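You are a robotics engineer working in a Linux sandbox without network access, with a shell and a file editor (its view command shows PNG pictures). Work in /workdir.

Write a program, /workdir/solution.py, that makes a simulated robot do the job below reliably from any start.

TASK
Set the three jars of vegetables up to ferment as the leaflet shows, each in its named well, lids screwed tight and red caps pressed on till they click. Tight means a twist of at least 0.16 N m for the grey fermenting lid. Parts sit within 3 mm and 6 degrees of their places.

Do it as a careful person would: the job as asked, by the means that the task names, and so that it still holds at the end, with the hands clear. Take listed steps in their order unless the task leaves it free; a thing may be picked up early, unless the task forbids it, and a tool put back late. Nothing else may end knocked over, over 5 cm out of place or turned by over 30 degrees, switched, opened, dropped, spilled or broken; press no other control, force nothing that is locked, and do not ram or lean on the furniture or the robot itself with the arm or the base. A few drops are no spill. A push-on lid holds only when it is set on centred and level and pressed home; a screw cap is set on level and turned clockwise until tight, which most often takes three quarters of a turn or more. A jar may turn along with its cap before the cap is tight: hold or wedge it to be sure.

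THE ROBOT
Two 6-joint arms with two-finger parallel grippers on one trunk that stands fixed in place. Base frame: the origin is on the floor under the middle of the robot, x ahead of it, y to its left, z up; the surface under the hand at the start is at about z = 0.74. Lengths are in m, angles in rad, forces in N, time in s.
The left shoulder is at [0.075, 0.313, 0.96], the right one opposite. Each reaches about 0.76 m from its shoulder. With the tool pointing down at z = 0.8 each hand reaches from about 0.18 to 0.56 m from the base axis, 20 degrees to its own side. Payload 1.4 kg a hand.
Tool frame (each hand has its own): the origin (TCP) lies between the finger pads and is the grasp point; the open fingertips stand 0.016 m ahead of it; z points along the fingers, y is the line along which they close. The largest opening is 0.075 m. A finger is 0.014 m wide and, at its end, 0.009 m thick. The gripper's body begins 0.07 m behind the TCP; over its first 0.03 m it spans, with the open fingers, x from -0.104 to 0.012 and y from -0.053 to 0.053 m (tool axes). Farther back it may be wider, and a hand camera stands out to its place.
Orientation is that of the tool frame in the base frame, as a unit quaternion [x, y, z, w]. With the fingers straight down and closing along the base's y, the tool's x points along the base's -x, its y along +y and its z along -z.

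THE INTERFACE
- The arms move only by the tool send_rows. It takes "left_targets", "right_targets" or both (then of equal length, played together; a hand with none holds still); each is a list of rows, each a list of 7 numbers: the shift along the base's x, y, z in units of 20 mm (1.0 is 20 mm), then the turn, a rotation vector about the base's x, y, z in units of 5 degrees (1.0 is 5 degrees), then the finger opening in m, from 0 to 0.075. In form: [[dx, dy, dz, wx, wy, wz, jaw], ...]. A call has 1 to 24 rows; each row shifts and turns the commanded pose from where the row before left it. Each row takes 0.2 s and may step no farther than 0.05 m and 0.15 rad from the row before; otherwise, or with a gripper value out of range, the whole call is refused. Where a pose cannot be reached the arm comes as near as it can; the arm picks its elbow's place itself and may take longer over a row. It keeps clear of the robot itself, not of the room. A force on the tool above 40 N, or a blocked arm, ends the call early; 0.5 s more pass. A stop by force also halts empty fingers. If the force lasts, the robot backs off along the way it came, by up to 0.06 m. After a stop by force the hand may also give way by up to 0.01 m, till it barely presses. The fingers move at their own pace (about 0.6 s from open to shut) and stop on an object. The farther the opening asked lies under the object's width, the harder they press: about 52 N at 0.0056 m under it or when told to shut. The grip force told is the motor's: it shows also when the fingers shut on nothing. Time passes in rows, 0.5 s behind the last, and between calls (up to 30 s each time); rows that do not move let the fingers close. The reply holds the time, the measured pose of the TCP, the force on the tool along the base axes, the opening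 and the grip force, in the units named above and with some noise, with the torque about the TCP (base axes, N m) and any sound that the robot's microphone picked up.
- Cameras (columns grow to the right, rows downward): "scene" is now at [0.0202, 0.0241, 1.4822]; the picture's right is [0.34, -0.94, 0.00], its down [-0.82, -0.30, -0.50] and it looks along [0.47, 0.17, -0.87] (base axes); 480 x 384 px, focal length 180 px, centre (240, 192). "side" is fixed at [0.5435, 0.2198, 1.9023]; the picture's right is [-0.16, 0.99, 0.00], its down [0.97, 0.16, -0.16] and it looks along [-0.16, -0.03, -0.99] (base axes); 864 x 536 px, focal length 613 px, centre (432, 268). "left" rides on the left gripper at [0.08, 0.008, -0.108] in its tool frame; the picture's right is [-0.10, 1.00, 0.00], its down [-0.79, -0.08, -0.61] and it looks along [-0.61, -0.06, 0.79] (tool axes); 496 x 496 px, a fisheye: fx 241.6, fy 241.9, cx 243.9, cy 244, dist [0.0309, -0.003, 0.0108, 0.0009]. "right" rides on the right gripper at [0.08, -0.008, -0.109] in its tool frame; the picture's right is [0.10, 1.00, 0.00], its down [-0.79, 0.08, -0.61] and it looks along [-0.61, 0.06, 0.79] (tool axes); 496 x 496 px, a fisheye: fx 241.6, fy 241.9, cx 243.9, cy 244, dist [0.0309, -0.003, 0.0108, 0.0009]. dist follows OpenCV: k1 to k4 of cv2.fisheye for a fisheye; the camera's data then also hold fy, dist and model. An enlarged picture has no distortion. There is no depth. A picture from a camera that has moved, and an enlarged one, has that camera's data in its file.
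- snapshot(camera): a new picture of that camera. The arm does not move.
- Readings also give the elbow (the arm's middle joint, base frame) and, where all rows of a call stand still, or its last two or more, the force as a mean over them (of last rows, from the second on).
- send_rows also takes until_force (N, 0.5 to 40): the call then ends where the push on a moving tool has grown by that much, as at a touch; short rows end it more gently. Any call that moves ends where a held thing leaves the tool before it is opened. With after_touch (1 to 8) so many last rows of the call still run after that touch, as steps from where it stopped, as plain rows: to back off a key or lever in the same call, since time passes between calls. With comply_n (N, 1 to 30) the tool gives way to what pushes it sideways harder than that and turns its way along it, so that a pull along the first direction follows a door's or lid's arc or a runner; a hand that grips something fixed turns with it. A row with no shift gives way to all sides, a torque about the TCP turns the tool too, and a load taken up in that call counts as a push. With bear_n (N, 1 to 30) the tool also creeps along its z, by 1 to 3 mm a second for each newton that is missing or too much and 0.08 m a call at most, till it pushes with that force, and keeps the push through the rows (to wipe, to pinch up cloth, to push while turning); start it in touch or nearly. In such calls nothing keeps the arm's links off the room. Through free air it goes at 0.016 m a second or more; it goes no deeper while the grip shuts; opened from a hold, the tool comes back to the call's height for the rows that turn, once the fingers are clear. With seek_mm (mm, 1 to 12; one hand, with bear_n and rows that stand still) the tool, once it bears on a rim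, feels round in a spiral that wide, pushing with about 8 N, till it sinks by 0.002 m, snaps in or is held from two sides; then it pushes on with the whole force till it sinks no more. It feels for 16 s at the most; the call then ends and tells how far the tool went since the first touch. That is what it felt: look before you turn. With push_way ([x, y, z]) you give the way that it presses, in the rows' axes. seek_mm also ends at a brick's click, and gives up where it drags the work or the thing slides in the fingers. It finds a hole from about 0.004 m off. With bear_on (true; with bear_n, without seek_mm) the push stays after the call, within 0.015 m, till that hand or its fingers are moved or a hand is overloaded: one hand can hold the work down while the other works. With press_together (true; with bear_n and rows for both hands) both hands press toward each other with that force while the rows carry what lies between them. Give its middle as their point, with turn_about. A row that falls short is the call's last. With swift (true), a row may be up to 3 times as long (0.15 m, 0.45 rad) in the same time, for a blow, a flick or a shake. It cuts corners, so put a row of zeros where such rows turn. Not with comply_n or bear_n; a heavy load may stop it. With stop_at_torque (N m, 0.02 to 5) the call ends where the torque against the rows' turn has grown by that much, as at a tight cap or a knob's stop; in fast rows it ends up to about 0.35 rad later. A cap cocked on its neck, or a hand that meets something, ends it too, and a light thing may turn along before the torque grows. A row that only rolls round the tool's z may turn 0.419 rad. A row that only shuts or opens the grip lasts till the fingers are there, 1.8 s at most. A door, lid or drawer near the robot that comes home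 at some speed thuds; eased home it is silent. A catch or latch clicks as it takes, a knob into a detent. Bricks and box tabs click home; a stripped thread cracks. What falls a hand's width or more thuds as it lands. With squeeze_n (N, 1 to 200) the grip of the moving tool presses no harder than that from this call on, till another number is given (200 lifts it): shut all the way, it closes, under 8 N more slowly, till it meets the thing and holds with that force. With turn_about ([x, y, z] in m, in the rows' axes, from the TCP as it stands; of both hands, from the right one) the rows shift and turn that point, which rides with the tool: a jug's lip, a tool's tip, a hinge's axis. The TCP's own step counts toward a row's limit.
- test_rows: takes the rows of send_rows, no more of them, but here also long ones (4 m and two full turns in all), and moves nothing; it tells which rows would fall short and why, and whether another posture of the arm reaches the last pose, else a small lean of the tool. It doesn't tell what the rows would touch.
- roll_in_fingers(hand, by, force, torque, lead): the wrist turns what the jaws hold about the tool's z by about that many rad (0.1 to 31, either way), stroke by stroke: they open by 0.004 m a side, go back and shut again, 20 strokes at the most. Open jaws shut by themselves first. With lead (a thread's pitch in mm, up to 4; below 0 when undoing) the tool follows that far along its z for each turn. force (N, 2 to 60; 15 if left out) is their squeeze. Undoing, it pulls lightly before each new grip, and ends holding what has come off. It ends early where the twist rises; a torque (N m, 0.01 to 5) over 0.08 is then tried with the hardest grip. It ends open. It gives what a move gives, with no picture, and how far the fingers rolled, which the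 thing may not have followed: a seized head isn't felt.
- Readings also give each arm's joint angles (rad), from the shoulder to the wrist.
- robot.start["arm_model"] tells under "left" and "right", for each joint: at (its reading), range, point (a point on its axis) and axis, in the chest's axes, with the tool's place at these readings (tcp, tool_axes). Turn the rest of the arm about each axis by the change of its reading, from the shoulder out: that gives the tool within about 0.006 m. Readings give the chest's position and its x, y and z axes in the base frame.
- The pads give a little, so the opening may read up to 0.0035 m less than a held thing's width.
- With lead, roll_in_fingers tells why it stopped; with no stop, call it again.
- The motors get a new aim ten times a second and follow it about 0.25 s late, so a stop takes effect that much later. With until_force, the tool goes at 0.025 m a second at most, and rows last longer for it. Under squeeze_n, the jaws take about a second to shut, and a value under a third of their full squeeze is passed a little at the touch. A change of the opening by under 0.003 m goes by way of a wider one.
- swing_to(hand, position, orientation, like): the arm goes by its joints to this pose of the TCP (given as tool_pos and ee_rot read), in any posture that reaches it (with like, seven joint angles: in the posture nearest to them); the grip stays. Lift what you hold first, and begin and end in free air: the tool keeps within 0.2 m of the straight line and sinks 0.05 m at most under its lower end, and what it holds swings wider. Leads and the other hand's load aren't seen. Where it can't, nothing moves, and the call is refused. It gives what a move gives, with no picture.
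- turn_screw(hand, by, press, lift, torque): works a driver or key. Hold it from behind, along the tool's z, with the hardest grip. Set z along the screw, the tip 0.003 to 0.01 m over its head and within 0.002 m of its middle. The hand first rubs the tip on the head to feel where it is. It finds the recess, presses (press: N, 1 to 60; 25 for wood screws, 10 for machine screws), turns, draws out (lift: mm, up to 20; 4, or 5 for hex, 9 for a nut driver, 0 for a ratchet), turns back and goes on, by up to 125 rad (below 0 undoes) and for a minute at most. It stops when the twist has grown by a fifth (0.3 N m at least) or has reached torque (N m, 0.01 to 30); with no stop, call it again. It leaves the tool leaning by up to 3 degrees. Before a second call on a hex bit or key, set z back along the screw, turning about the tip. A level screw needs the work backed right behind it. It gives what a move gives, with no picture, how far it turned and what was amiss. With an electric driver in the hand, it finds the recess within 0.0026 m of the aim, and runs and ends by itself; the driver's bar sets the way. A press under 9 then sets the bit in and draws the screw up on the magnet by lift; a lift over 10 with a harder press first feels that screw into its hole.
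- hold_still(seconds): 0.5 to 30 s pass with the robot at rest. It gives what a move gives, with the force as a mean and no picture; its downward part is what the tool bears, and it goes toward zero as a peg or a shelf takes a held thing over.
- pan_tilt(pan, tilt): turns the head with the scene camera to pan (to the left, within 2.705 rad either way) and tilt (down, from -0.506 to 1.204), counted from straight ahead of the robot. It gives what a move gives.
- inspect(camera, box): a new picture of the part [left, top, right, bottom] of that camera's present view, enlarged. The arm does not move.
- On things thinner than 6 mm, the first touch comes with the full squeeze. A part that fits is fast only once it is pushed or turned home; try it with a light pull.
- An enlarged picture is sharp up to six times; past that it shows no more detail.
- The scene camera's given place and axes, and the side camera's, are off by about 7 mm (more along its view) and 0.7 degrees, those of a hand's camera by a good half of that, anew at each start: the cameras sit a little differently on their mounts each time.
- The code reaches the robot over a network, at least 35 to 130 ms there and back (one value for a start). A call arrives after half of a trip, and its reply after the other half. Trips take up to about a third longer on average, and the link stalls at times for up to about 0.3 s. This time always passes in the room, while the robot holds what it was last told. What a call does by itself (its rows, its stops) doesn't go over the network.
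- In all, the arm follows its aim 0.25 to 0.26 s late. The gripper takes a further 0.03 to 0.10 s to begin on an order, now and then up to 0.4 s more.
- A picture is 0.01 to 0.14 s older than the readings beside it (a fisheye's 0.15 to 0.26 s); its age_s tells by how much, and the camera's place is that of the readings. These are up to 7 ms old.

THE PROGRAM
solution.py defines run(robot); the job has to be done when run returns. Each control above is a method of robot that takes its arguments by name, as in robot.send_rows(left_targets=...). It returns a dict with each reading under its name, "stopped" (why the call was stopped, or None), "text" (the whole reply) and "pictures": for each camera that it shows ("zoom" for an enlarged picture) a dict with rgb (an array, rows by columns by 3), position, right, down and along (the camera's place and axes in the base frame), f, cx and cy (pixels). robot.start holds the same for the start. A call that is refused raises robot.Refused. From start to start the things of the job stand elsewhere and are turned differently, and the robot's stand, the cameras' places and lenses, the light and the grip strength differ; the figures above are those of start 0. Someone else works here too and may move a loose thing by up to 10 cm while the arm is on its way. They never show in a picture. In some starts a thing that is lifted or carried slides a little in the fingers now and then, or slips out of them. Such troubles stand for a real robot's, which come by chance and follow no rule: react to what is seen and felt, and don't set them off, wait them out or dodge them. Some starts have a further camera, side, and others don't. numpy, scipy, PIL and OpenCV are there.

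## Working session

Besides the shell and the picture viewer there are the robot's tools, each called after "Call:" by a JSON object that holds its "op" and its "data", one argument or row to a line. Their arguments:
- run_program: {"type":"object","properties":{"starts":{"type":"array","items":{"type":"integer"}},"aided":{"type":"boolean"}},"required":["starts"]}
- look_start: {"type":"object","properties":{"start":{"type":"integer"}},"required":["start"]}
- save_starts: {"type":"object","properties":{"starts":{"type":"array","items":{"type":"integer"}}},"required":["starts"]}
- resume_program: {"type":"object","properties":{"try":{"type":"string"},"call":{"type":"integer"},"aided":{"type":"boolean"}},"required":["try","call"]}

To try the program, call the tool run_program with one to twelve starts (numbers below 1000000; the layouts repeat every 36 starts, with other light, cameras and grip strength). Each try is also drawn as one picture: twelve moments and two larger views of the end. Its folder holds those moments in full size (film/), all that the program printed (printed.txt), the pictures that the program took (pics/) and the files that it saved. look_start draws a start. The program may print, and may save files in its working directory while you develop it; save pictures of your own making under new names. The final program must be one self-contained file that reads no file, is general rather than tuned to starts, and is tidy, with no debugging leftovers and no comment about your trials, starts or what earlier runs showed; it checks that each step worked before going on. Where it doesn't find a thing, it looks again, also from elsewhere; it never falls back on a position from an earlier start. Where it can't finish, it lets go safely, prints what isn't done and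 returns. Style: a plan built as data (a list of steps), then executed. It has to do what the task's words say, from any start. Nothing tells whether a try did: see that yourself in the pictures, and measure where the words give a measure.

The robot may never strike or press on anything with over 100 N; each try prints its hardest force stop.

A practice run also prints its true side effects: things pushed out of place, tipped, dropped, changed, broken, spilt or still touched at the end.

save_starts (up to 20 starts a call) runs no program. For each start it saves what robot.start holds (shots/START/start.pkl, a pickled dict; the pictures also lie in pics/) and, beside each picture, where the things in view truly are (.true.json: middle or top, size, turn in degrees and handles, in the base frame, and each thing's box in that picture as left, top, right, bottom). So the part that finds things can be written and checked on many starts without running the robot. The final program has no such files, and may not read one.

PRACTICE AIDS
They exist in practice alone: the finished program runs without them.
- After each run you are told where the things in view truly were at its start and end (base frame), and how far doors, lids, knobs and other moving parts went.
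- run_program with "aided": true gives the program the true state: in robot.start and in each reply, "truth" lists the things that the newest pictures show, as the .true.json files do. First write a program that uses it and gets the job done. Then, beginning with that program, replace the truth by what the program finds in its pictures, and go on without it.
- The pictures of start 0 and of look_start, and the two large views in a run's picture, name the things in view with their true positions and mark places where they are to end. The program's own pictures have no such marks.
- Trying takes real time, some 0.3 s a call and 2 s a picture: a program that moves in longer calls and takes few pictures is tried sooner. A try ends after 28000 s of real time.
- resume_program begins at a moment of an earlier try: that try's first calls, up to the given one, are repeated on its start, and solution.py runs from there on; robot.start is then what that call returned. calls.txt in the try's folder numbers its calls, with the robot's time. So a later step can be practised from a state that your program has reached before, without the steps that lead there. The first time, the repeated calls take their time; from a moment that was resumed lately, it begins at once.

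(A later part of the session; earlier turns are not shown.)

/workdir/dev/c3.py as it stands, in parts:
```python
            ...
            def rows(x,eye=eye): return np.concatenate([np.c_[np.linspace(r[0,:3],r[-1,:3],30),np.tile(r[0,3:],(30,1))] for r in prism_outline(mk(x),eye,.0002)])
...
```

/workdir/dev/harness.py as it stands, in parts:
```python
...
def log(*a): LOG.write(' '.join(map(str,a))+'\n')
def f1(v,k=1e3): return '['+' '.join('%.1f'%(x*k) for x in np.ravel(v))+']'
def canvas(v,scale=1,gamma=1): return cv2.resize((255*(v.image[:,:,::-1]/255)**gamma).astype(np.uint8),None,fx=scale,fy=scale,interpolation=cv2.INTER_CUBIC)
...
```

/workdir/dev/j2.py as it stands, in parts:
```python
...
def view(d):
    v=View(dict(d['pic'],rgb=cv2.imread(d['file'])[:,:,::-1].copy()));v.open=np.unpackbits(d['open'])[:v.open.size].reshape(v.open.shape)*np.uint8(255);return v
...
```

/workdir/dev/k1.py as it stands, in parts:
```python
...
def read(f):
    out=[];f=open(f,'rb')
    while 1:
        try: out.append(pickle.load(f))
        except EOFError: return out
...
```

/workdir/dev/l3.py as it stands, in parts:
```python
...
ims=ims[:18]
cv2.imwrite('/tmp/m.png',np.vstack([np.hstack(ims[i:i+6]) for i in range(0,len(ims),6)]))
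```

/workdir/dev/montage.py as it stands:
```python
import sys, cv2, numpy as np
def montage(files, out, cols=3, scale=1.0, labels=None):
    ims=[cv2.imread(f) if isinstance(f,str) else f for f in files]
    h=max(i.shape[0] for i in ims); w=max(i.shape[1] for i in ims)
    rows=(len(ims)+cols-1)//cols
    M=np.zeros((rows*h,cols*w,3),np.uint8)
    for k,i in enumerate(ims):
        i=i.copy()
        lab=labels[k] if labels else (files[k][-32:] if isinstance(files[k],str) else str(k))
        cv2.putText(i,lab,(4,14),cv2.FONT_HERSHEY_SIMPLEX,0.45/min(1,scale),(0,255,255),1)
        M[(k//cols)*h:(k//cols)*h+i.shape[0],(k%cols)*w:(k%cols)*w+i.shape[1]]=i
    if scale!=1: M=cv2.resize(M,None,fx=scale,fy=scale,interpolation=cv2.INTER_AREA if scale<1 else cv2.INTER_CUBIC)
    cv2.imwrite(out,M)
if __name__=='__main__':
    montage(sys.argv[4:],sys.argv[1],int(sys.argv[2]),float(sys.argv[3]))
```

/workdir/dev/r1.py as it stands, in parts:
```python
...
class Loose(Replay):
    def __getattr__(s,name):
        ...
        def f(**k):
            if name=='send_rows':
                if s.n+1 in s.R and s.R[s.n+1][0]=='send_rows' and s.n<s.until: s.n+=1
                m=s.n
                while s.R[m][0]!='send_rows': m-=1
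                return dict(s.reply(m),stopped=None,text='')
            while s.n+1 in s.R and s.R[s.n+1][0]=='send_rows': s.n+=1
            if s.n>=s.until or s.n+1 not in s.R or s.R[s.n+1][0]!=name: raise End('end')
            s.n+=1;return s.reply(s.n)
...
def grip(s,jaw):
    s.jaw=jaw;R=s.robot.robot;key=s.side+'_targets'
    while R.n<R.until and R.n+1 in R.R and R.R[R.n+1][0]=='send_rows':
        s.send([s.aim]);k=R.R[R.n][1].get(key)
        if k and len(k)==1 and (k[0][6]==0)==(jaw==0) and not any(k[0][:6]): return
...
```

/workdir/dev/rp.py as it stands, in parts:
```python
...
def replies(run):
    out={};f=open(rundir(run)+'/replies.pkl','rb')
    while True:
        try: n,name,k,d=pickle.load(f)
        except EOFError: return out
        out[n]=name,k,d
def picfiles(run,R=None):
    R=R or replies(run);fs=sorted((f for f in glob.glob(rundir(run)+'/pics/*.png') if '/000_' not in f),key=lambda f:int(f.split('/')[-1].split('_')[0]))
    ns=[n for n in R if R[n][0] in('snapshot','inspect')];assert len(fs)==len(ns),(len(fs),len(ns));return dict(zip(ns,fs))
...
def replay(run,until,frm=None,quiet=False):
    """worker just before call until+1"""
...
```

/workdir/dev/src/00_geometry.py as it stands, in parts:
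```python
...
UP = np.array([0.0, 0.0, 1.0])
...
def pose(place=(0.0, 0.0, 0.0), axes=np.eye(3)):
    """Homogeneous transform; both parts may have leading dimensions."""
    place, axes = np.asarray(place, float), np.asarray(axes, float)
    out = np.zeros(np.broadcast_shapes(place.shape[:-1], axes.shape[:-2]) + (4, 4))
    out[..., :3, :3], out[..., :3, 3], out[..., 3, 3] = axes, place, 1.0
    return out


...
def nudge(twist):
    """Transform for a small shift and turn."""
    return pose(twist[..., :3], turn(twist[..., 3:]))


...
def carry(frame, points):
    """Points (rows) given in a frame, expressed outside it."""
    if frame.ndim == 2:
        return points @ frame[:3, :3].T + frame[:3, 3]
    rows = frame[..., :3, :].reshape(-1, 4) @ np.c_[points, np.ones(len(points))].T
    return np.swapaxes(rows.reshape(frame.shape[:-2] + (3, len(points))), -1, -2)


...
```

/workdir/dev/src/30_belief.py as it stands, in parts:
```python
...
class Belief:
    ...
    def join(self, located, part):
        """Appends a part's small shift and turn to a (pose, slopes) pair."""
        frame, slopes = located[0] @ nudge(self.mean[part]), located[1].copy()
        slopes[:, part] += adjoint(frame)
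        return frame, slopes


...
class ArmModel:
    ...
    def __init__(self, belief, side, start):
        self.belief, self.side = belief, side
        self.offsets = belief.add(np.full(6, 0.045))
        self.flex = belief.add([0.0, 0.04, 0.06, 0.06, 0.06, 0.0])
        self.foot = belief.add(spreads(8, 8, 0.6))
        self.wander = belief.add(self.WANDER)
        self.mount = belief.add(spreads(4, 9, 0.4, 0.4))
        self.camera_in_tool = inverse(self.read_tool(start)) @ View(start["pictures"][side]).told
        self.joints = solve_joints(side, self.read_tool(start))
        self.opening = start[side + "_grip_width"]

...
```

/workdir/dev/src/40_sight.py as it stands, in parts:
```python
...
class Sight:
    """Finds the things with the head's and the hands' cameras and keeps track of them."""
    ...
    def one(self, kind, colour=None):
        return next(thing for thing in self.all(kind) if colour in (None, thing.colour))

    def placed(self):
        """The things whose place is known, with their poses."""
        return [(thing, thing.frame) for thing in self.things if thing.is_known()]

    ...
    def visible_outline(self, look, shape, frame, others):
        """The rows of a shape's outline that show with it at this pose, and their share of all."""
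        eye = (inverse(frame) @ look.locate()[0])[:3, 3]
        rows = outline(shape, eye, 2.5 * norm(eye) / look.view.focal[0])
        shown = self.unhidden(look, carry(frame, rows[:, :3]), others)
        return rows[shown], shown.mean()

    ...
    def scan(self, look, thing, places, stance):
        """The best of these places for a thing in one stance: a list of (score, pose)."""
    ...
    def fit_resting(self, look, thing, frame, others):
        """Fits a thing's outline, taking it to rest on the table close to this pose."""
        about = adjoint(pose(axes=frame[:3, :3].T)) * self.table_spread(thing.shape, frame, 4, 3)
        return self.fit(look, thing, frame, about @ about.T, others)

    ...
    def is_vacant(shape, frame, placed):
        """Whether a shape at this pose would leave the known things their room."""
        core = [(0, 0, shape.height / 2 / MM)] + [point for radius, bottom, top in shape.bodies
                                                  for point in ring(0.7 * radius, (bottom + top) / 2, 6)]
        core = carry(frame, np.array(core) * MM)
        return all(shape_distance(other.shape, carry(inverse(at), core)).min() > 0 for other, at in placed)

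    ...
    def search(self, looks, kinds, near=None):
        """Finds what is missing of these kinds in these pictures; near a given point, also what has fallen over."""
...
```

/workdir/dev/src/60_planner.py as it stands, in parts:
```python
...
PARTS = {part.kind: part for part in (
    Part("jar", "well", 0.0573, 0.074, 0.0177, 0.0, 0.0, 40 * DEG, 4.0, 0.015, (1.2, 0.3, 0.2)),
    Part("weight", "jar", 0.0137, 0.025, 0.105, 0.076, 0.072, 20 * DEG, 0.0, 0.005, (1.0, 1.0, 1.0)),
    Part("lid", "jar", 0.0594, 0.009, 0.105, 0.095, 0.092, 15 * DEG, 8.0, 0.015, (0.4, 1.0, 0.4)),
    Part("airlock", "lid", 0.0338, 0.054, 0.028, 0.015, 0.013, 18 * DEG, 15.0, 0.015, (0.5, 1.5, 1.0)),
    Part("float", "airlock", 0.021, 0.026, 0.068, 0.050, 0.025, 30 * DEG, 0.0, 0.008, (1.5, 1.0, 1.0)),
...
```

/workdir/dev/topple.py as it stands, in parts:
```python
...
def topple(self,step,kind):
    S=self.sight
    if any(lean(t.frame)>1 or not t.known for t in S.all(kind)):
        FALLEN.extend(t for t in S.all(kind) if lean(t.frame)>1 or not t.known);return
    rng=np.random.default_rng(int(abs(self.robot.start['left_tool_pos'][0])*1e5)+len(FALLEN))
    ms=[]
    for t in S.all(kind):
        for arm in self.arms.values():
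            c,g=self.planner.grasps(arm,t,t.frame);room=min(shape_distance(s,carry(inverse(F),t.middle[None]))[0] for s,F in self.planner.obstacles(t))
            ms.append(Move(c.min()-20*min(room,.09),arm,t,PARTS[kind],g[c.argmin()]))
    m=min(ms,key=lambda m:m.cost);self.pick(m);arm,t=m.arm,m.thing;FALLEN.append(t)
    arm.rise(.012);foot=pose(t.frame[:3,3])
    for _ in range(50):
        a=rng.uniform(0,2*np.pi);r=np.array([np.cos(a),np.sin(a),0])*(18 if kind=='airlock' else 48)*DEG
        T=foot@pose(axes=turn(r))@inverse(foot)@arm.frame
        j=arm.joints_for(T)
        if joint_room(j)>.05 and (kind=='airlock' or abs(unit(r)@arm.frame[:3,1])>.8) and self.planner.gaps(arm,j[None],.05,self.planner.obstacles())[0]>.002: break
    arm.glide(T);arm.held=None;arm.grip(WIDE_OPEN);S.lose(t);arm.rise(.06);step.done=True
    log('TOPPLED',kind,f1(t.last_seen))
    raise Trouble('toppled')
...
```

```bash
cd /workdir/dev; for s in 5 10 13 16; do echo == $s; awk '/STEP topple airlock/{p=1} p||/FOUND airlock.*lean 90/' ../runs/024_start$s/log.txt | grep -E "STEP|FOUND|LOSE|PICK|TROUBLE|TOPPLED|SURVEY" | cut -c1-190; done
```

```text
== 5
  FOUND airlock [390.4 -83.0 756.9] lean 90 share 0.67 [-4.6 -2.0 -0.1]
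STEP topple airlock  try 0 call 89 cpu 39 wall 259
STEP airlock for the beet  try 0 call 89 cpu 39 wall 259
PICK airlock right at[390.6 -82.5 756.8] cost 3.40 tilt 35 short 0 spot [ 0.2502 -0.0381  0.74  ]
PICK airlock left at[252.0 -36.7 774.1] cost 0.02 tilt 15 short 0 spot None
STEP topple float  try 0 call 137 cpu 58 wall 409
PICK float right at[383.8 -122.9 755.0] cost -1.27 tilt 15 short 0 spot None
  LOSE float [380.8 -119.3 772.1]
TOPPLED float [380.8 -119.3 772.1]
STEP float for the beet (recover) try 0 call 151 cpu 63 wall 465
  FOUND float [326.1 -157.9 755.0] lean 0 share 0.50 [-3.9 -0.9 5.0]
  SURVEY missing []
STEP float for the beet  try 0 call 162 cpu 68 wall 487
PICK float right at[326.1 -157.9 755.0] cost 1.20 tilt 5 short 0 spot [ 0.2802 -0.0381  0.74  ]
TROUBLE Hindered('the fingers shut to 0.0000 m on the float') at ['fit:2053', 'fetch:2041', 'pick:1863', 'take_up:1872']
STEP float for the beet (recover) try 1 call 171 cpu 72 wall 514
  LOSE airlock [306.3 -172.2 774.0]
  SURVEY missing ['airlock']
  FOUND airlock [259.8 -203.2 757.0] lean 90 share 0.67 [-4.2 -0.2 0.0]
STEP float for the beet  try 1 call 187 cpu 85 wall 563
PICK float left at[326.4 -158.0 755.0] cost 0.17 tilt 15 short 0 spot None
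  LOSE float [326.5 -158.0 755.0]
  FOUND float [328.0 -158.1 750.3] lean 90 share 1.00 [-4.0 -1.1 0.3]
TROUBLE Moved('the float is not where it was') at ['fit:2053', 'fetch:2041', 'pick:1854', 'check_loose:1797']
STEP float for the beet  try 2 call 193 cpu 88 wall 587
PICK float left at[328.0 -158.1 750.3] cost 3.06 tilt 40 short 0 spot [ 0.3702 -0.0231  0.74  ]
PICK float left at[371.3 -23.0 755.1] cost 0.13 tilt 15 short 0 spot None
== 10
STEP topple airlock  try 0 call 92 cpu 41 wall 252
PICK airlock right at[311.3 -412.6 774.0] cost -1.79 tilt 15 short 0 spot None
  LOSE airlock [311.9 -402.1 782.9]
TOPPLED airlock [311.9 -402.1 782.9]
STEP airlock for the beet (recover) try 0 call 105 cpu 45 wall 290
  SURVEY missing ['airlock']
  FOUND airlock [280.7 -343.8 757.4] lean 90 share 0.61 [-8.3 21.2 0.4]
STEP airlock for the beet  try 0 call 121 cpu 58 wall 336
PICK airlock right at[280.7 -343.8 757.4] cost 2.60 tilt 60 short 0 spot [0.56  0.175 0.74 ]
  LOSE airlock [280.6 -344.1 757.4]
TROUBLE Trouble('the airlock is not where it was') at ['fit:2053', 'fetch:2041', 'pick:1854', 'check_loose:1797']
STEP airlock for the beet (recover) try 1 call 124 cpu 64 wall 351
  SURVEY missing ['airlock']
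  FOUND airlock [283.8 -363.1 757.0] lean 90 share 0.76 [-5.2 1.9 -0.0]
STEP airlock for the beet  try 1 call 140 cpu 79 wall 402
TROUBLE Trouble('no airlock is within reach') at ['fit:2053', 'fetch:2045']
STEP airlock for the beet (recover) try 2 call 140 cpu 79 wall 402
  SURVEY missing []
STEP airlock for the beet  try 2 call 150 cpu 84 wall 425
TROUBLE Trouble('no airlock is within reach') at ['fit:2053', 'fetch:2045']
STEP airlock for the beet (recover) try 3 call 150 cpu 84 wall 425
  SURVEY missing []
STEP airlock for the beet  try 3 call 158 cpu 89 wall 443
TROUBLE Trouble('no airlock is within reach') at ['fit:2053', 'fetch:2045']
STEP airlock for the beet (recover) try 4 call 158 cpu 89 wall 443
  SURVEY missing []
STEP airlock for the beet  try 4 call 166 cpu 95 wall 462
TROUBLE Trouble('no airlock is within reach') at ['fit:2053', 'fetch:2045']
STEP topple float (recover) try 0 call 166 cpu 95 wall 462
  SURVEY missing []
STEP topple float  try 0 call 174 cpu 100 wall 478
PICK float right at[456.3 -80.1 755.0] cost -1.23 tilt 15 short 0 spot None
  LOSE float [444.4 -88.1 760.1]
TOPPLED float [444.4 -88.1 760.1]
== 13
STEP topple airlock  try 0 call 87 cpu 35 wall 244
PICK airlock right at[504.8 -268.2 774.0] cost -1.60 tilt 15 short 0 spot None
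  LOSE airlock [495.5 -266.7 784.5]
TOPPLED airlock [495.5 -266.7 784.5]
STEP airlock for the beet (recover) try 0 call 106 cpu 40 wall 290
  SURVEY missing ['leaflet', 'airlock']
  FOUND airlock [436.0 -260.1 757.1] lean 90 share 0.75 [-7.0 -6.1 0.1]
STEP airlock for the beet  try 0 call 121 cpu 53 wall 331
PICK airlock right at[436.0 -260.1 757.1] cost 2.98 tilt 35 short 0 spot [ 0.345 -0.075  0.74 ]
TROUBLE Trouble('one airlock is not where it was') at ['fit:2053', 'fetch:2041', 'pick:1854', 'check_loose:1803']
STEP airlock for the beet (recover) try 1 call 126 cpu 56 wall 347
  SURVEY missing ['leaflet']
STEP airlock for the beet  try 1 call 137 cpu 62 wall 372
PICK airlock right at[435.9 -260.3 757.0] cost 3.00 tilt 35 short 0 spot [ 0.345 -0.075  0.74 ]
PICK airlock left at[345.3 -74.4 774.0] cost 0.01 tilt 15 short 0 spot None
STEP topple float  try 0 call 186 cpu 76 wall 531
PICK float right at[329.3 -239.8 755.0] cost -1.36 tilt 15 short 0 spot None
  LOSE float [339.1 -234.7 762.1]
TOPPLED float [339.1 -234.7 762.1]
STEP float for the beet (recover) try 0 call 202 cpu 79 wall 585
  SURVEY missing ['leaflet', 'float']
  FOUND float [345.5 -236.0 750.6] lean 90 share 0.93 [-7.5 -6.0 -0.4]
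STEP float for the beet  try 0 call 215 cpu 89 wall 624
PICK float right at[345.5 -236.0 750.6] cost 3.18 tilt 60 short 0 spot [0.45 0.03 0.74]
  FOUND float [345.4 -236.0 750.7] lean 90 share 0.89 [-7.6 -6.0 -0.3]
TROUBLE Moved('the float lies the other way round') at ['fit:2053', 'fetch:2041', 'pick:1854', 'check_loose:1799']
STEP float for the beet  try 1 call 219 cpu 92 wall 638
TROUBLE Trouble('no float is within reach') at ['fit:2053', 'fetch:2045']
STEP float for the beet (recover) try 2 call 219 cpu 92 wall 639
  SURVEY missing ['leaflet']
STEP float for the beet  try 2 call 230 cpu 98 wall 662
TROUBLE Trouble('no float is within reach') at ['fit:2053', 'fetch:2045']
STEP float for the beet (recover) try 3 call 230 cpu 99 wall 663
  SURVEY missing ['leaflet']
STEP float for the beet  try 3 call 238 cpu 105 wall 681
TROUBLE Trouble('no float is within reach') at ['fit:2053', 'fetch:2045']
STEP float for the beet (recover) try 4 call 238 cpu 106 wall 682
  SURVEY missing ['leaflet']
STEP float for the beet  try 4 call 246 cpu 111 wall 698
TROUBLE Trouble('no float is within reach') at ['fit:2053', 'fetch:2045']
== 16
STEP topple airlock  try 0 call 87 cpu 37 wall 239
PICK airlock right at[720.0 -92.2 774.0] cost -1.45 tilt 55 short 0 spot None
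  LOSE airlock [710.2 -84.8 781.6]
TOPPLED airlock [710.2 -84.8 781.6]
STEP airlock for the beet (recover) try 0 call 109 cpu 42 wall 284
  LOSE airlock [618.1 -30.8 773.9]
  SURVEY missing ['airlock', 'airlock']
STEP airlock for the beet  try 0 call 187 cpu 118 wall 582
TROUBLE Trouble('fallen one not seen') at ['fit:2053', 'fetch:2038']
STEP airlock for the beet (recover) try 1 call 187 cpu 118 wall 582
  SURVEY missing ['airlock', 'airlock']
STEP airlock for the beet  try 1 call 197 cpu 124 wall 605
TROUBLE Trouble('fallen one not seen') at ['fit:2053', 'fetch:2038']
STEP airlock for the beet (recover) try 2 call 197 cpu 124 wall 605
  SURVEY missing ['airlock', 'airlock']
STEP airlock for the beet  try 2 call 205 cpu 130 wall 623
TROUBLE Trouble('fallen one not seen') at ['fit:2053', 'fetch:2038']
STEP airlock for the beet (recover) try 3 call 205 cpu 130 wall 623
  SURVEY missing ['airlock', 'airlock']
STEP airlock for the beet  try 3 call 213 cpu 136 wall 641
TROUBLE Trouble('fallen one not seen') at ['fit:2053', 'fetch:2038']
STEP airlock for the beet (recover) try 4 call 213 cpu 136 wall 641
  SURVEY missing ['airlock', 'airlock']
STEP airlock for the beet  try 4 call 221 cpu 141 wall 657
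TROUBLE Trouble('fallen one not seen') at ['fit:2053', 'fetch:2038']
STEP topple float (recover) try 0 call 221 cpu 141 wall 657
  SURVEY missing ['airlock', 'airlock']
STEP topple float  try 0 call 229 cpu 147 wall 673
PICK float right at[378.9 -118.8 754.9] cost -1.45 tilt 15 short 0 spot None
  LOSE float [378.8 -118.7 754.9]
  FOUND float [434.6 -54.1 755.0] lean 0 share 1.00 [-4.4 -0.1 -0.0]
STEP topple float  try 1 call 233 cpu 150 wall 692
PICK float left at[434.6 -54.1 755.0] cost -1.06 tilt 15 short 0 spot None
  LOSE float [424.2 -48.6 761.2]
TOPPLED float [424.2 -48.6 761.2]
```

```bash
cd /workdir/dev; cat > /tmp/t.py <<'E'
import re,glob,numpy as np
for f in sorted(glob.glob('/workdir/runs/02[0-4]_start*/log.txt')):
    o=[];held=None
    for l in open(f):
        m=re.search(r'(\w{3})\*-true\[([^\]]*)\] lean ([\d.]+)/(\d+)',l)
        if m:
            k=m.group(1);t=re.findall(k+r':([\d.]+)\[([^\]]*)\]',l)
            if t:
                v=np.array(t[-1][1].split(),float)
                if np.linalg.norm(v)>2.5: o.append(f'{l.split()[1]}:{k}{v.tolist()}')
        if 'left the' in l: o.append(l.strip()[:100])
    print(f.split('/')[3],' '.join(o)[:400])
E
python /tmp/t.py; cat ../runs/023_start*/calls.txt | grep -i -E "slip|slid|left the|thud" | head
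```

```text
020_start0 
020_start2 
021_start1 155:wei[-4.8, 0.6, 2.1]
021_start12 TEXT 523 stopped in row 4 (left hand): the held thing left the tool; the commanded pose is now the m TROUBLE Hindered('the left arm was stopped: stopped in row 4 (left hand): the held thing left the to
021_start15 37:jar[-2.9, -0.3, 2.2]
021_start3 
021_start4 
021_start5 
021_start6 
021_start7 120:jar[-0.6, 0.2, -3.7] 445:air[4.7, -3.5, 0.1]
021_start8 
021_start9 29:jar[-2.6, -1.0, 0.1]
022_start1 
022_start10 
022_start12 
022_start15 
022_start2 
022_start4 
022_start5 
022_start6 
022_start8 
022_start9 
023_start1 
023_start10 
023_start12 
023_start15 
023_start2 
023_start4 
023_start5 
023_start6 
023_start8 
023_start9 
024_start10 
024_start13 
024_start16 
024_start5 
```

```bash
cd /workdir/dev; cat > /tmp/t.py <<'E'
import sys;sys.path.insert(0,'/workdir/dev')
from rp import *
import rp
rp.LOG=open(os.devnull,'w')
# true height/lean of the held thing against the told tool, just after the grip and while carried
for r in sorted(glob.glob('/workdir/runs/02[013]_start*')):
    R=replies(r);o=[];ref=None
    for n,(name,k,d) in R.items():
        if name!='send_rows': continue
        side=list(k)[0].split('_')[0];rows=np.array(k[side+'_targets']);jaw=rows[-1,6]
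        if jaw>0 or d[side+'_grip_width']<.005: ref=None;continue
        T=pose(d[side+'_tool_pos'],Rotation.from_quat(d[side+'_ee_rot']).as_matrix())
        tr=[x for x in d.get('truth') or [] if norm(np.array(x['centre'])-T[:3,3])<.05]
        w=d[side+'_grip_width'];kind=min(PARTS,key=lambda p:abs(PARTS[p].width-w))
        tr=[x for x in tr if x['name'].split()[-1]==kind or (kind in('jar','lid') and x['name'].split()[-1] in('jar','lid'))]
        if not tr: continue
        x=min(tr,key=lambda x:norm(np.array(x['centre'])-T[:3,3]))
        if ref is None: ref=(n,x['name'],x['tilt'],w);continue
        if x['name']==ref[1] and x['tilt']>7: o.append(f"{n}:{kind[:3]} t{x['tilt']}")
    print(r[-11:],' '.join(o)[:300])
E
python /tmp/t.py; grep -h -E "^  look" ../runs/023_start*/log.txt | grep -v true | head -0; python - <<'E'
import re,glob,numpy as np
for f in sorted(glob.glob('/workdir/runs/02[0134]_start*/log.txt')):
    o=[];held=None;L=open(f).readlines()
    for i,l in enumerate(L):
        m=re.search(r'(\w{3})\*-true',l)
        if m and L[i-1].startswith('  look') and 'true' not in L[i-1]:
            for s,v in re.findall(m.group(1)+r':([\d.]+)\[([^\]]*)\]',L[i-1]): o.append(f'{L[i-1].split()[1]}:{m.group(1)}[{v}]')
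    print(f.split('/')[3],' '.join(o)[:300])
E
```

```text
/020_start0 
/020_start2 
/021_start1 136:wei t8 154:wei t9
021_start12 
021_start15 
/021_start3 
/021_start4 
/021_start5 495:air t90 496:air t62
/021_start6 
/021_start7 
/021_start8 
/021_start9 438:jar t73 441:jar t86
/023_start1 
023_start10 
023_start12 
023_start15 
/023_start2 
/023_start4 
/023_start5 
/023_start6 
/023_start8 
/023_start9 
020_start0 
020_start2 52:jar[-2.1 1.0 2.9]
021_start1 
021_start12 327:lid[2.9 1.9 0.9] 506:flo[5.1 -1.5 3.6] 698:cap[3.3 -0.5 0.4]
021_start15 51:jar[1.7 0.8 3.0]
021_start3 
021_start4 
021_start5 625:cap[2.5 -0.2 2.7]
021_start6 
021_start7 108:jar[0.3 0.0 3.4] 187:wei[2.7 0.4 2.0] 444:air[1.0 -0.5 3.7]
021_start8 
021_start9 
023_start1 339:air[3.3 1.2 2.8]
023_start10 
023_start12 
023_start15 382:air[2.0 0.2 2.3]
023_start2 377:air[2.4 -0.4 3.6]
023_start4 263:lid[2.5 -2.4 -6.9]
023_start5 
023_start6 
023_start8 
023_start9 411:air[3.1 -0.4 3.3]
024_start10 
024_start13 
024_start16 
024_start5 
```

```bash
cd /workdir/dev; grep -n -B12 -A6 "look 263" ../runs/023_start4/log.txt | cut -c1-220; python - <<'E'
import sys;sys.path.insert(0,'/workdir/dev')
from rp import *
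import subprocess
run='024_start16';R=replies(run);F=picfiles(run,R)
ns=[n for n in sorted(F) if 118<=n<=150];print([(n,R[n][0][:3]) for n in ns])
subprocess.run(['python','/workdir/dev/montage.py','/tmp/m.png','5','0.62']+[F[n] for n in ns[:15]])
E
awk '/TOPPLED airlock/{p=1} p' ../runs/024_start16/log.txt | sed -n 1,30p | cut -c1-200
```

```text
278-STEP lid for the carrot  try 0 call 250 cpu 66 wall 824
279-PICK lid left at[602.5 447.3 753.8] cost 0.49 tilt 20 short 0 spot None
280-  drv 252 l n32 at[598.7 447.4 806.0] miss[-0.4 0.9 3.8] F[-4.6 -1.8 0.5] Tz -0.02 w 73.8  
281-  look 253 lid:0.97[3.5 2.1 0.0] 
282-  look 254 lid:0.82[0.2 0.1 -0.2]  lid-true[14.9 -12.4 -0.3] lean 0.0/0
283-  drv 255 l n2 at[596.7 445.3 799.1] miss[-2.6 -1.3 -2.8] F[-3.3 -1.0 0.0] Tz 0.01 w 73.8  
284-  drv 256 l n2 at[598.8 446.3 800.2] miss[-0.6 -0.3 -1.7] F[-3.4 -0.4 0.8] Tz 0.02 w 73.8  
285-  drv 257 l n7 at[598.9 446.1 759.1] miss[-0.7 -0.7 -2.0] F[-4.6 -1.4 1.1] Tz -0.01 w 73.8  
286-  look 258 lid:0.80[0.5 -0.1 -0.3]  lid-true[14.9 -12.3 -0.3] lean 0.0/0
287-  grip 259 (0.0,) -> 57.8 f 54.0 moved[0.2 0.5 0.1]
288-  drv 260 l n5 at[600.1 446.5 782.8] miss[0.9 -0.6 -1.7] F[0.2 -0.3 -1.7] Tz 0.01 w 57.8  
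289-  drv 262 l n29 at[378.4 55.4 900.7] miss[0.1 -2.8 0.6] F[-0.6 0.0 0.6] Tz -0.02 w 57.5  
290:  look 263 sta:0.87 lid:0.95[2.5 -2.4 -6.9] lid:0.89 wei:0.69 cap:1.00 cap:0.97 flo:0.97 flo:0.94 jar:0.79 wel:0.80 wel:0.91 air:0.77 
291-  look 264 jar:0.89[-0.6 0.6 0.6] lid:0.95[-0.1 0.1 0.3]  jar-true[9.9 -10.4 1.2] lean 0.1/0 lid*-true[9.7 -10.2 -0.2] lean 3.9/4
292-  drv 265 l n4 at[376.9 59.7 885.6] miss[1.3 -0.0 -1.0] F[-1.4 1.9 0.1] Tz -0.02 w 57.5  
293-  look 266 jar:0.95[-1.0 -0.0 0.9] lid:0.94[-0.1 0.0 0.1]  jar-true[9.9 -10.4 1.2] lean 0.1/0 lid*-true[9.7 -10.5 0.6] lean 0.6/0
294-  drv 267 l n1 at[376.0 58.7 887.0] miss[0.7 -1.0 0.5] F[3.0 -1.2 0.9] Tz -0.06 w 57.5  
295-  drv 268 l n1 at[375.2 59.9 886.5] miss[-0.2 0.2 0.0] F[2.3 -1.6 0.7] Tz -0.01 w 57.5  
296-  drv 269 l n3 at[375.1 60.0 876.3] miss[-0.8 0.7 0.8] F[-0.5 -0.4 1.3] Tz -0.02 w 57.5 p0  foot 849.4 true 370 67 863 131 1 jar 370 67 802 63 0
[(118, 'ins'), (119, 'ins'), (120, 'ins'), (123, 'sna'), (124, 'ins'), (125, 'ins'), (126, 'ins'), (127, 'ins'), (129, 'sna'), (130, 'ins'), (131, 'ins'), (132, 'ins'), (133, 'ins'), (138, 'sna'), (139, 'ins'), (140, 'ins'), (141, 'ins'), (142, 'ins'), (144, 'sna'), (145, 'ins'), (146, 'ins'), (147, 'ins'), (148, 'ins')]
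TOPPLED airlock [710.2 -84.8 781.6]
PRINT topple airlock: toppled
STEP airlock for the beet (recover) try 0 call 109 cpu 42 wall 284
  drv 110 r n6 at[698.8 -80.3 914.8] miss[1.3 0.4 0.1] F[1.7 -0.5 -1.4] Tz 0.03 w 74.7  
  drv 112 r n39 at[98.4 -610.7 1018.6] miss[-0.5 0.3 1.7] F[0.4 -3.0 0.8] Tz 0.02 w 74.7  
  look 114 lea:0.98[-0.1 -0.2 0.6] sta:0.95[-0.0 -0.0 0.0] rac:0.81[0.0 0.1 0.1]  sta-true[-0.4 1.3 -0.2] lean 0.1/0
  look 120 rac:1.00 cap:0.96 cap:0.95 cap:0.95 flo:0.97 flo:0.97 flo:1.00 lid:0.96 air:MISS air:0.80 
  look 120 lea:0.95 sta:0.82 rac:0.98 wel:0.99 wel:0.85 wel:1.00 cap:1.00 flo:0.95 flo:0.97 wei:0.84 lid:0.93 lid:0.96 lid:0.91 
  look 120 sta:0.91 wel:0.99 jar:0.83 jar:0.79 wei:0.93 wei:0.91 
  look 120 lea:0.97 rac:1.00 cap:0.93 flo:0.99 air:MISS air:0.81 
  look 120 lea:0.91 sta:0.99 rac:1.00 wel:1.00 wei:0.87 lid:0.97 lid:0.98 lid:0.95 
  look 120 lea:0.96 jar:0.84 jar:0.82 wei:0.83 wei:0.96 
  LOSE airlock [618.1 -30.8 773.9]
  SURVEY missing ['airlock', 'airlock']
  drv 122 r n32 at[599.7 -67.6 902.1] miss[-2.2 1.4 -1.7] F[-0.4 -0.7 0.6] Tz 0.04 w 74.7  
  look 123 lid:0.98 lid:0.90 air:0.89 
  drv 128 r n12 at[593.1 -268.3 902.4] miss[0.1 -3.1 -1.5] F[0.5 -0.5 -1.5] Tz -0.04 w 74.7  
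  look 129 air:0.84[0.9 -5.4 -1.7] 
  drv 135 r n25 at[97.2 -602.8 1016.2] miss[-1.9 2.0 0.4] F[0.4 -1.4 1.9] Tz 0.01 w 74.7  
  drv 137 l n27 at[392.3 7.7 932.1] miss[-1.0 -2.2 -1.1] F[-2.1 1.6 -0.1] Tz -0.01 w 74.4  
  look 138 sta:0.92 flo:0.99 flo:0.97 cap:0.97 flo:1.00 lid:0.91 lid:0.97 cap:1.00 cap:1.00 wel:1.00 air:0.74 
  drv 143 l n12 at[593.0 228.2 903.3] miss[-0.8 2.4 -0.5] F[0.0 0.4 0.9] Tz -0.00 w 74.4  
  look 144 lid:0.96 wei:0.82 lid:0.97 
  drv 150 l n26 at[101.5 627.0 1017.3] miss[1.2 0.9 1.0] F[0.4 3.3 1.1] Tz -0.01 w 74.4  
  drv 151 r n20 at[380.9 -261.5 932.3] miss[-0.2 2.5 -0.8] F[1.1 -0.1 1.0] Tz 0.03 w 74.7  
  look 152 flo:1.00[-1.9 -1.4 -3.6] cap:1.00 cap:1.00 cap:1.00 flo:1.00 flo:1.00 air:0.79 
  drv 157 r n21 at[97.0 -607.6 1014.9] miss[-0.8 -0.3 -1.2] F[0.5 -0.8 -2.0] Tz -0.02 w 74.7  
  drv 158 l n21 at[379.3 221.5 930.6] miss[-2.9 -0.7 -2.5] F[-1.6 0.4 0.5] Tz 0.01 w 74.4  
  look 159 sta:0.92 lid:0.90 flo:0.99 flo:1.00 wei:0.86 cap:1.00 lid:0.89 flo:0.97 wel:0.85 wel:0.99 wel:1.00 
  drv 164 l n17 at[596.3 420.3 903.6] miss[0.4 1.4 0.3] F[-3.8 -0.5 0.0] Tz 0.02 w 74.4  
```

View /tmp/m.png

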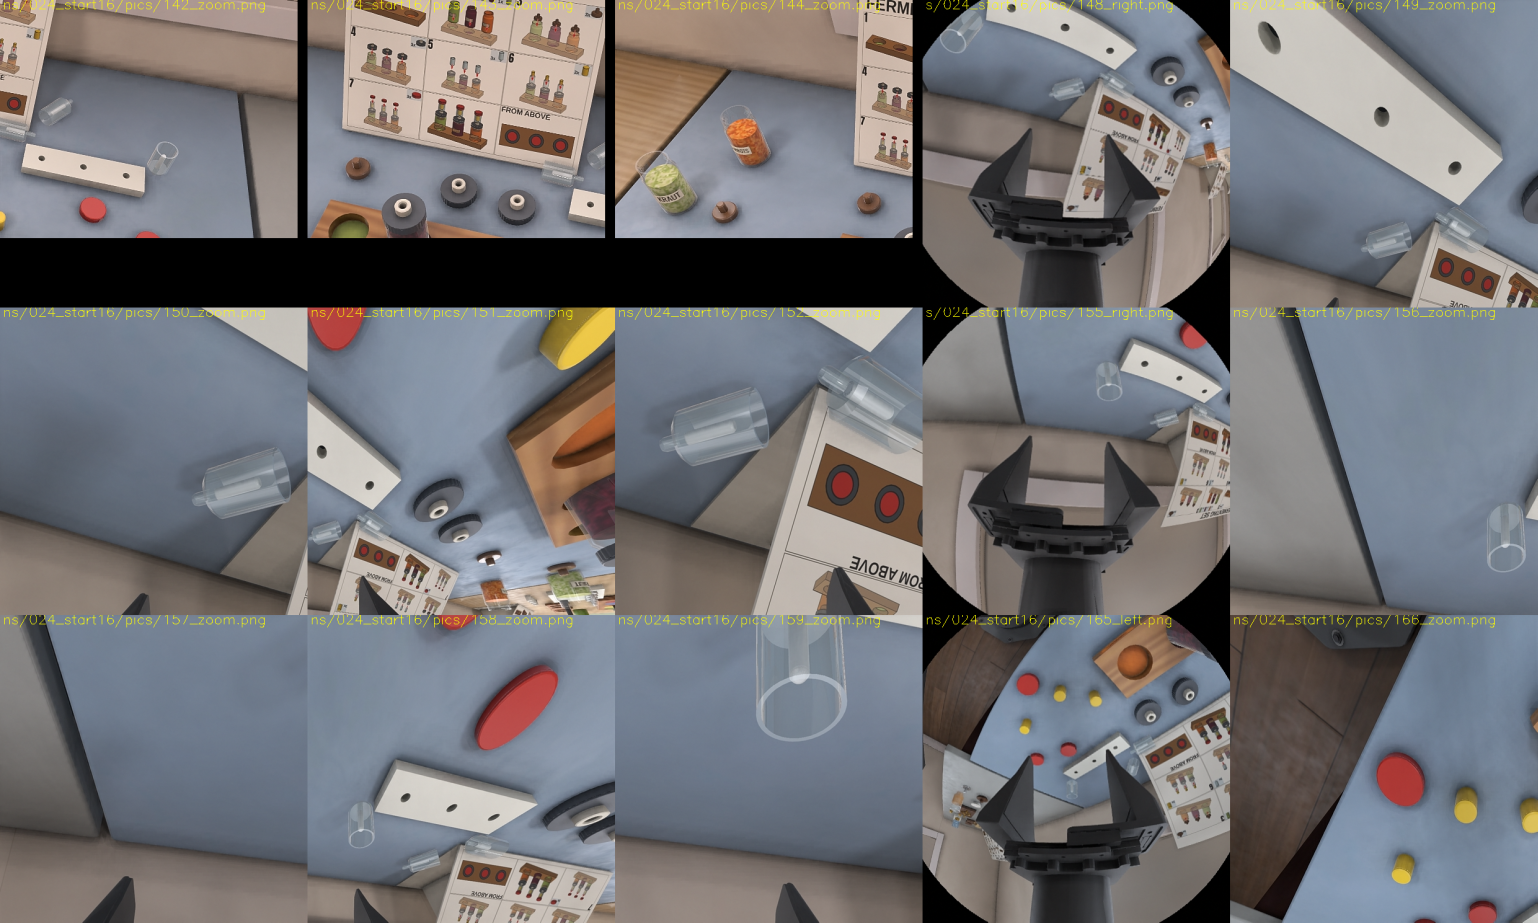

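```bash
cd /workdir/dev; cat > l1.py <<'E'
import sys;sys.path.insert(0,'/workdir/dev')
from rp import *
import rp
rp.LOG=open(os.devnull,'w')
exec(open('/workdir/dev/topple.py').read(),rp.__dict__)
run,a,b=sys.argv[1],int(sys.argv[2]),int(sys.argv[3])
TRUE=np.array([float(x) for x in sys.argv[4].split(',')]);kind=sys.argv[5]
old=Sight.discover
def disc(s,looks,rests,wanted,trials):
    if wanted[0].kind==kind and len(trials)>1:
        pl=trials[1][0];print('call',s.robot.n,'places',len(pl),'nearest',len(pl) and f1(norm(pl[:,:2]-TRUE[:2],axis=1).min()))
        finds=[(score,frame) for trial in trials for score,frame in s.scan(rests[0],wanted[0],*trial)]
        finds.sort(key=lambda f:-f[0]);placed=s.placed();sh=wanted[0].shape
        for score,frame in finds[:5]:
            fit=s.fit_resting(looks[0],wanted[0],frame,placed);F=frame@nudge(fit.twist)
            print('   %.2f'%score,f1(carry(F,sh.height/2*UP)-TRUE),f1(F[:3,2],1),'vac',s.is_vacant(sh,frame,placed),'share %.2f show %.2f'%(fit.share,s.visible_outline(looks[0],sh,frame,placed)[1]))
        cv2.imwrite(f'/tmp/rest{s.robot.n}.png',np.hstack([canvas(looks[0].view),np.dstack([255*norm(rests[0].view.lines,axis=2).clip(0,1)]*3).astype(np.uint8)]))
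    return old(s,looks,rests,wanted,trials)
Sight.discover=disc
W=replay(run,b,a);print(W.sight.table,W.sight.one('leaflet').frame)
E
python l1.py 024_start16 109 127 .697,-.04,.757 airlock 2>&1 | tail -40; python montage.py /tmp/m.png 1 1 /tmp/rest125.png /tmp/rest127.png
```

```text
call 124 places 2089 nearest [2.5]
   0.19 [68.8 9.3 0.0] [-1.0 0.0 0.0] vac True share 0.23 show 1.00
   0.19 [-18.5 10.4 0.3] [0.8 -0.6 0.0] vac True share 0.60 show 1.00
   0.19 [-3.8 -1.2 0.2] [-0.8 0.6 0.0] vac True share 0.69 show 1.00
   0.18 [-3.9 -1.2 0.2] [-0.8 0.6 -0.0] vac True share 0.68 show 1.00
   0.18 [-3.5 -1.5 0.0] [-0.9 0.4 0.0] vac True share 0.40 show 1.00
call 125 places 904 nearest [1.1]
   0.19 [-18.2 10.3 0.0] [0.8 -0.6 0.0] vac True share 0.70 show 0.98
   0.17 [-3.6 -1.3 0.1] [-0.8 0.6 -0.0] vac True share 0.73 show 1.00
   0.16 [51.5 13.0 0.2] [1.0 0.0 0.0] vac True share 0.21 show 1.00
   0.16 [71.4 9.8 -0.0] [-1.0 0.0 0.0] vac True share 0.20 show 1.00
call 126 places 1798 nearest [1.1]
   0.23 [-3.3 -1.2 0.1] [-0.8 0.6 0.0] vac True share 0.65 show 1.00
   0.21 [-204.1 139.9 -0.0] [1.0 -0.0 -0.0] vac True share 0.29 show 0.74
   0.20 [-3.5 -1.9 0.0] [-0.9 0.3 0.0] vac True share 0.44 show 1.00
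   0.20 [-202.8 131.8 0.1] [1.0 0.0 0.0] vac True share 0.29 show 0.77
   0.20 [-179.5 240.2 0.1] [0.5 -0.8 0.0] vac False share 0.19 show 0.93
call 127 places 748 nearest [2.5]
   0.17 [-18.2 10.2 0.2] [0.8 -0.6 0.0] vac True share 0.68 show 1.00
   0.16 [-3.5 -1.4 0.3] [-0.8 0.6 -0.0] vac True share 0.72 show 1.00
   0.16 [70.9 12.6 0.1] [-1.0 0.0 0.0] vac True share 0.18 show 1.00
   0.15 [51.7 13.9 0.3] [1.0 0.0 0.0] vac True share 0.21 show 1.00
[[ 0.295 -0.375]
 [ 0.845 -0.375]
 [ 0.845  0.795]
 [ 0.295  0.795]] [[ 1.      0.004   0.0009  0.6466]
 [-0.004   1.     -0.0019  0.2147]
 [-0.001   0.0019  1.      0.7401]
 [ 0.      0.      0.      1.    ]]
```

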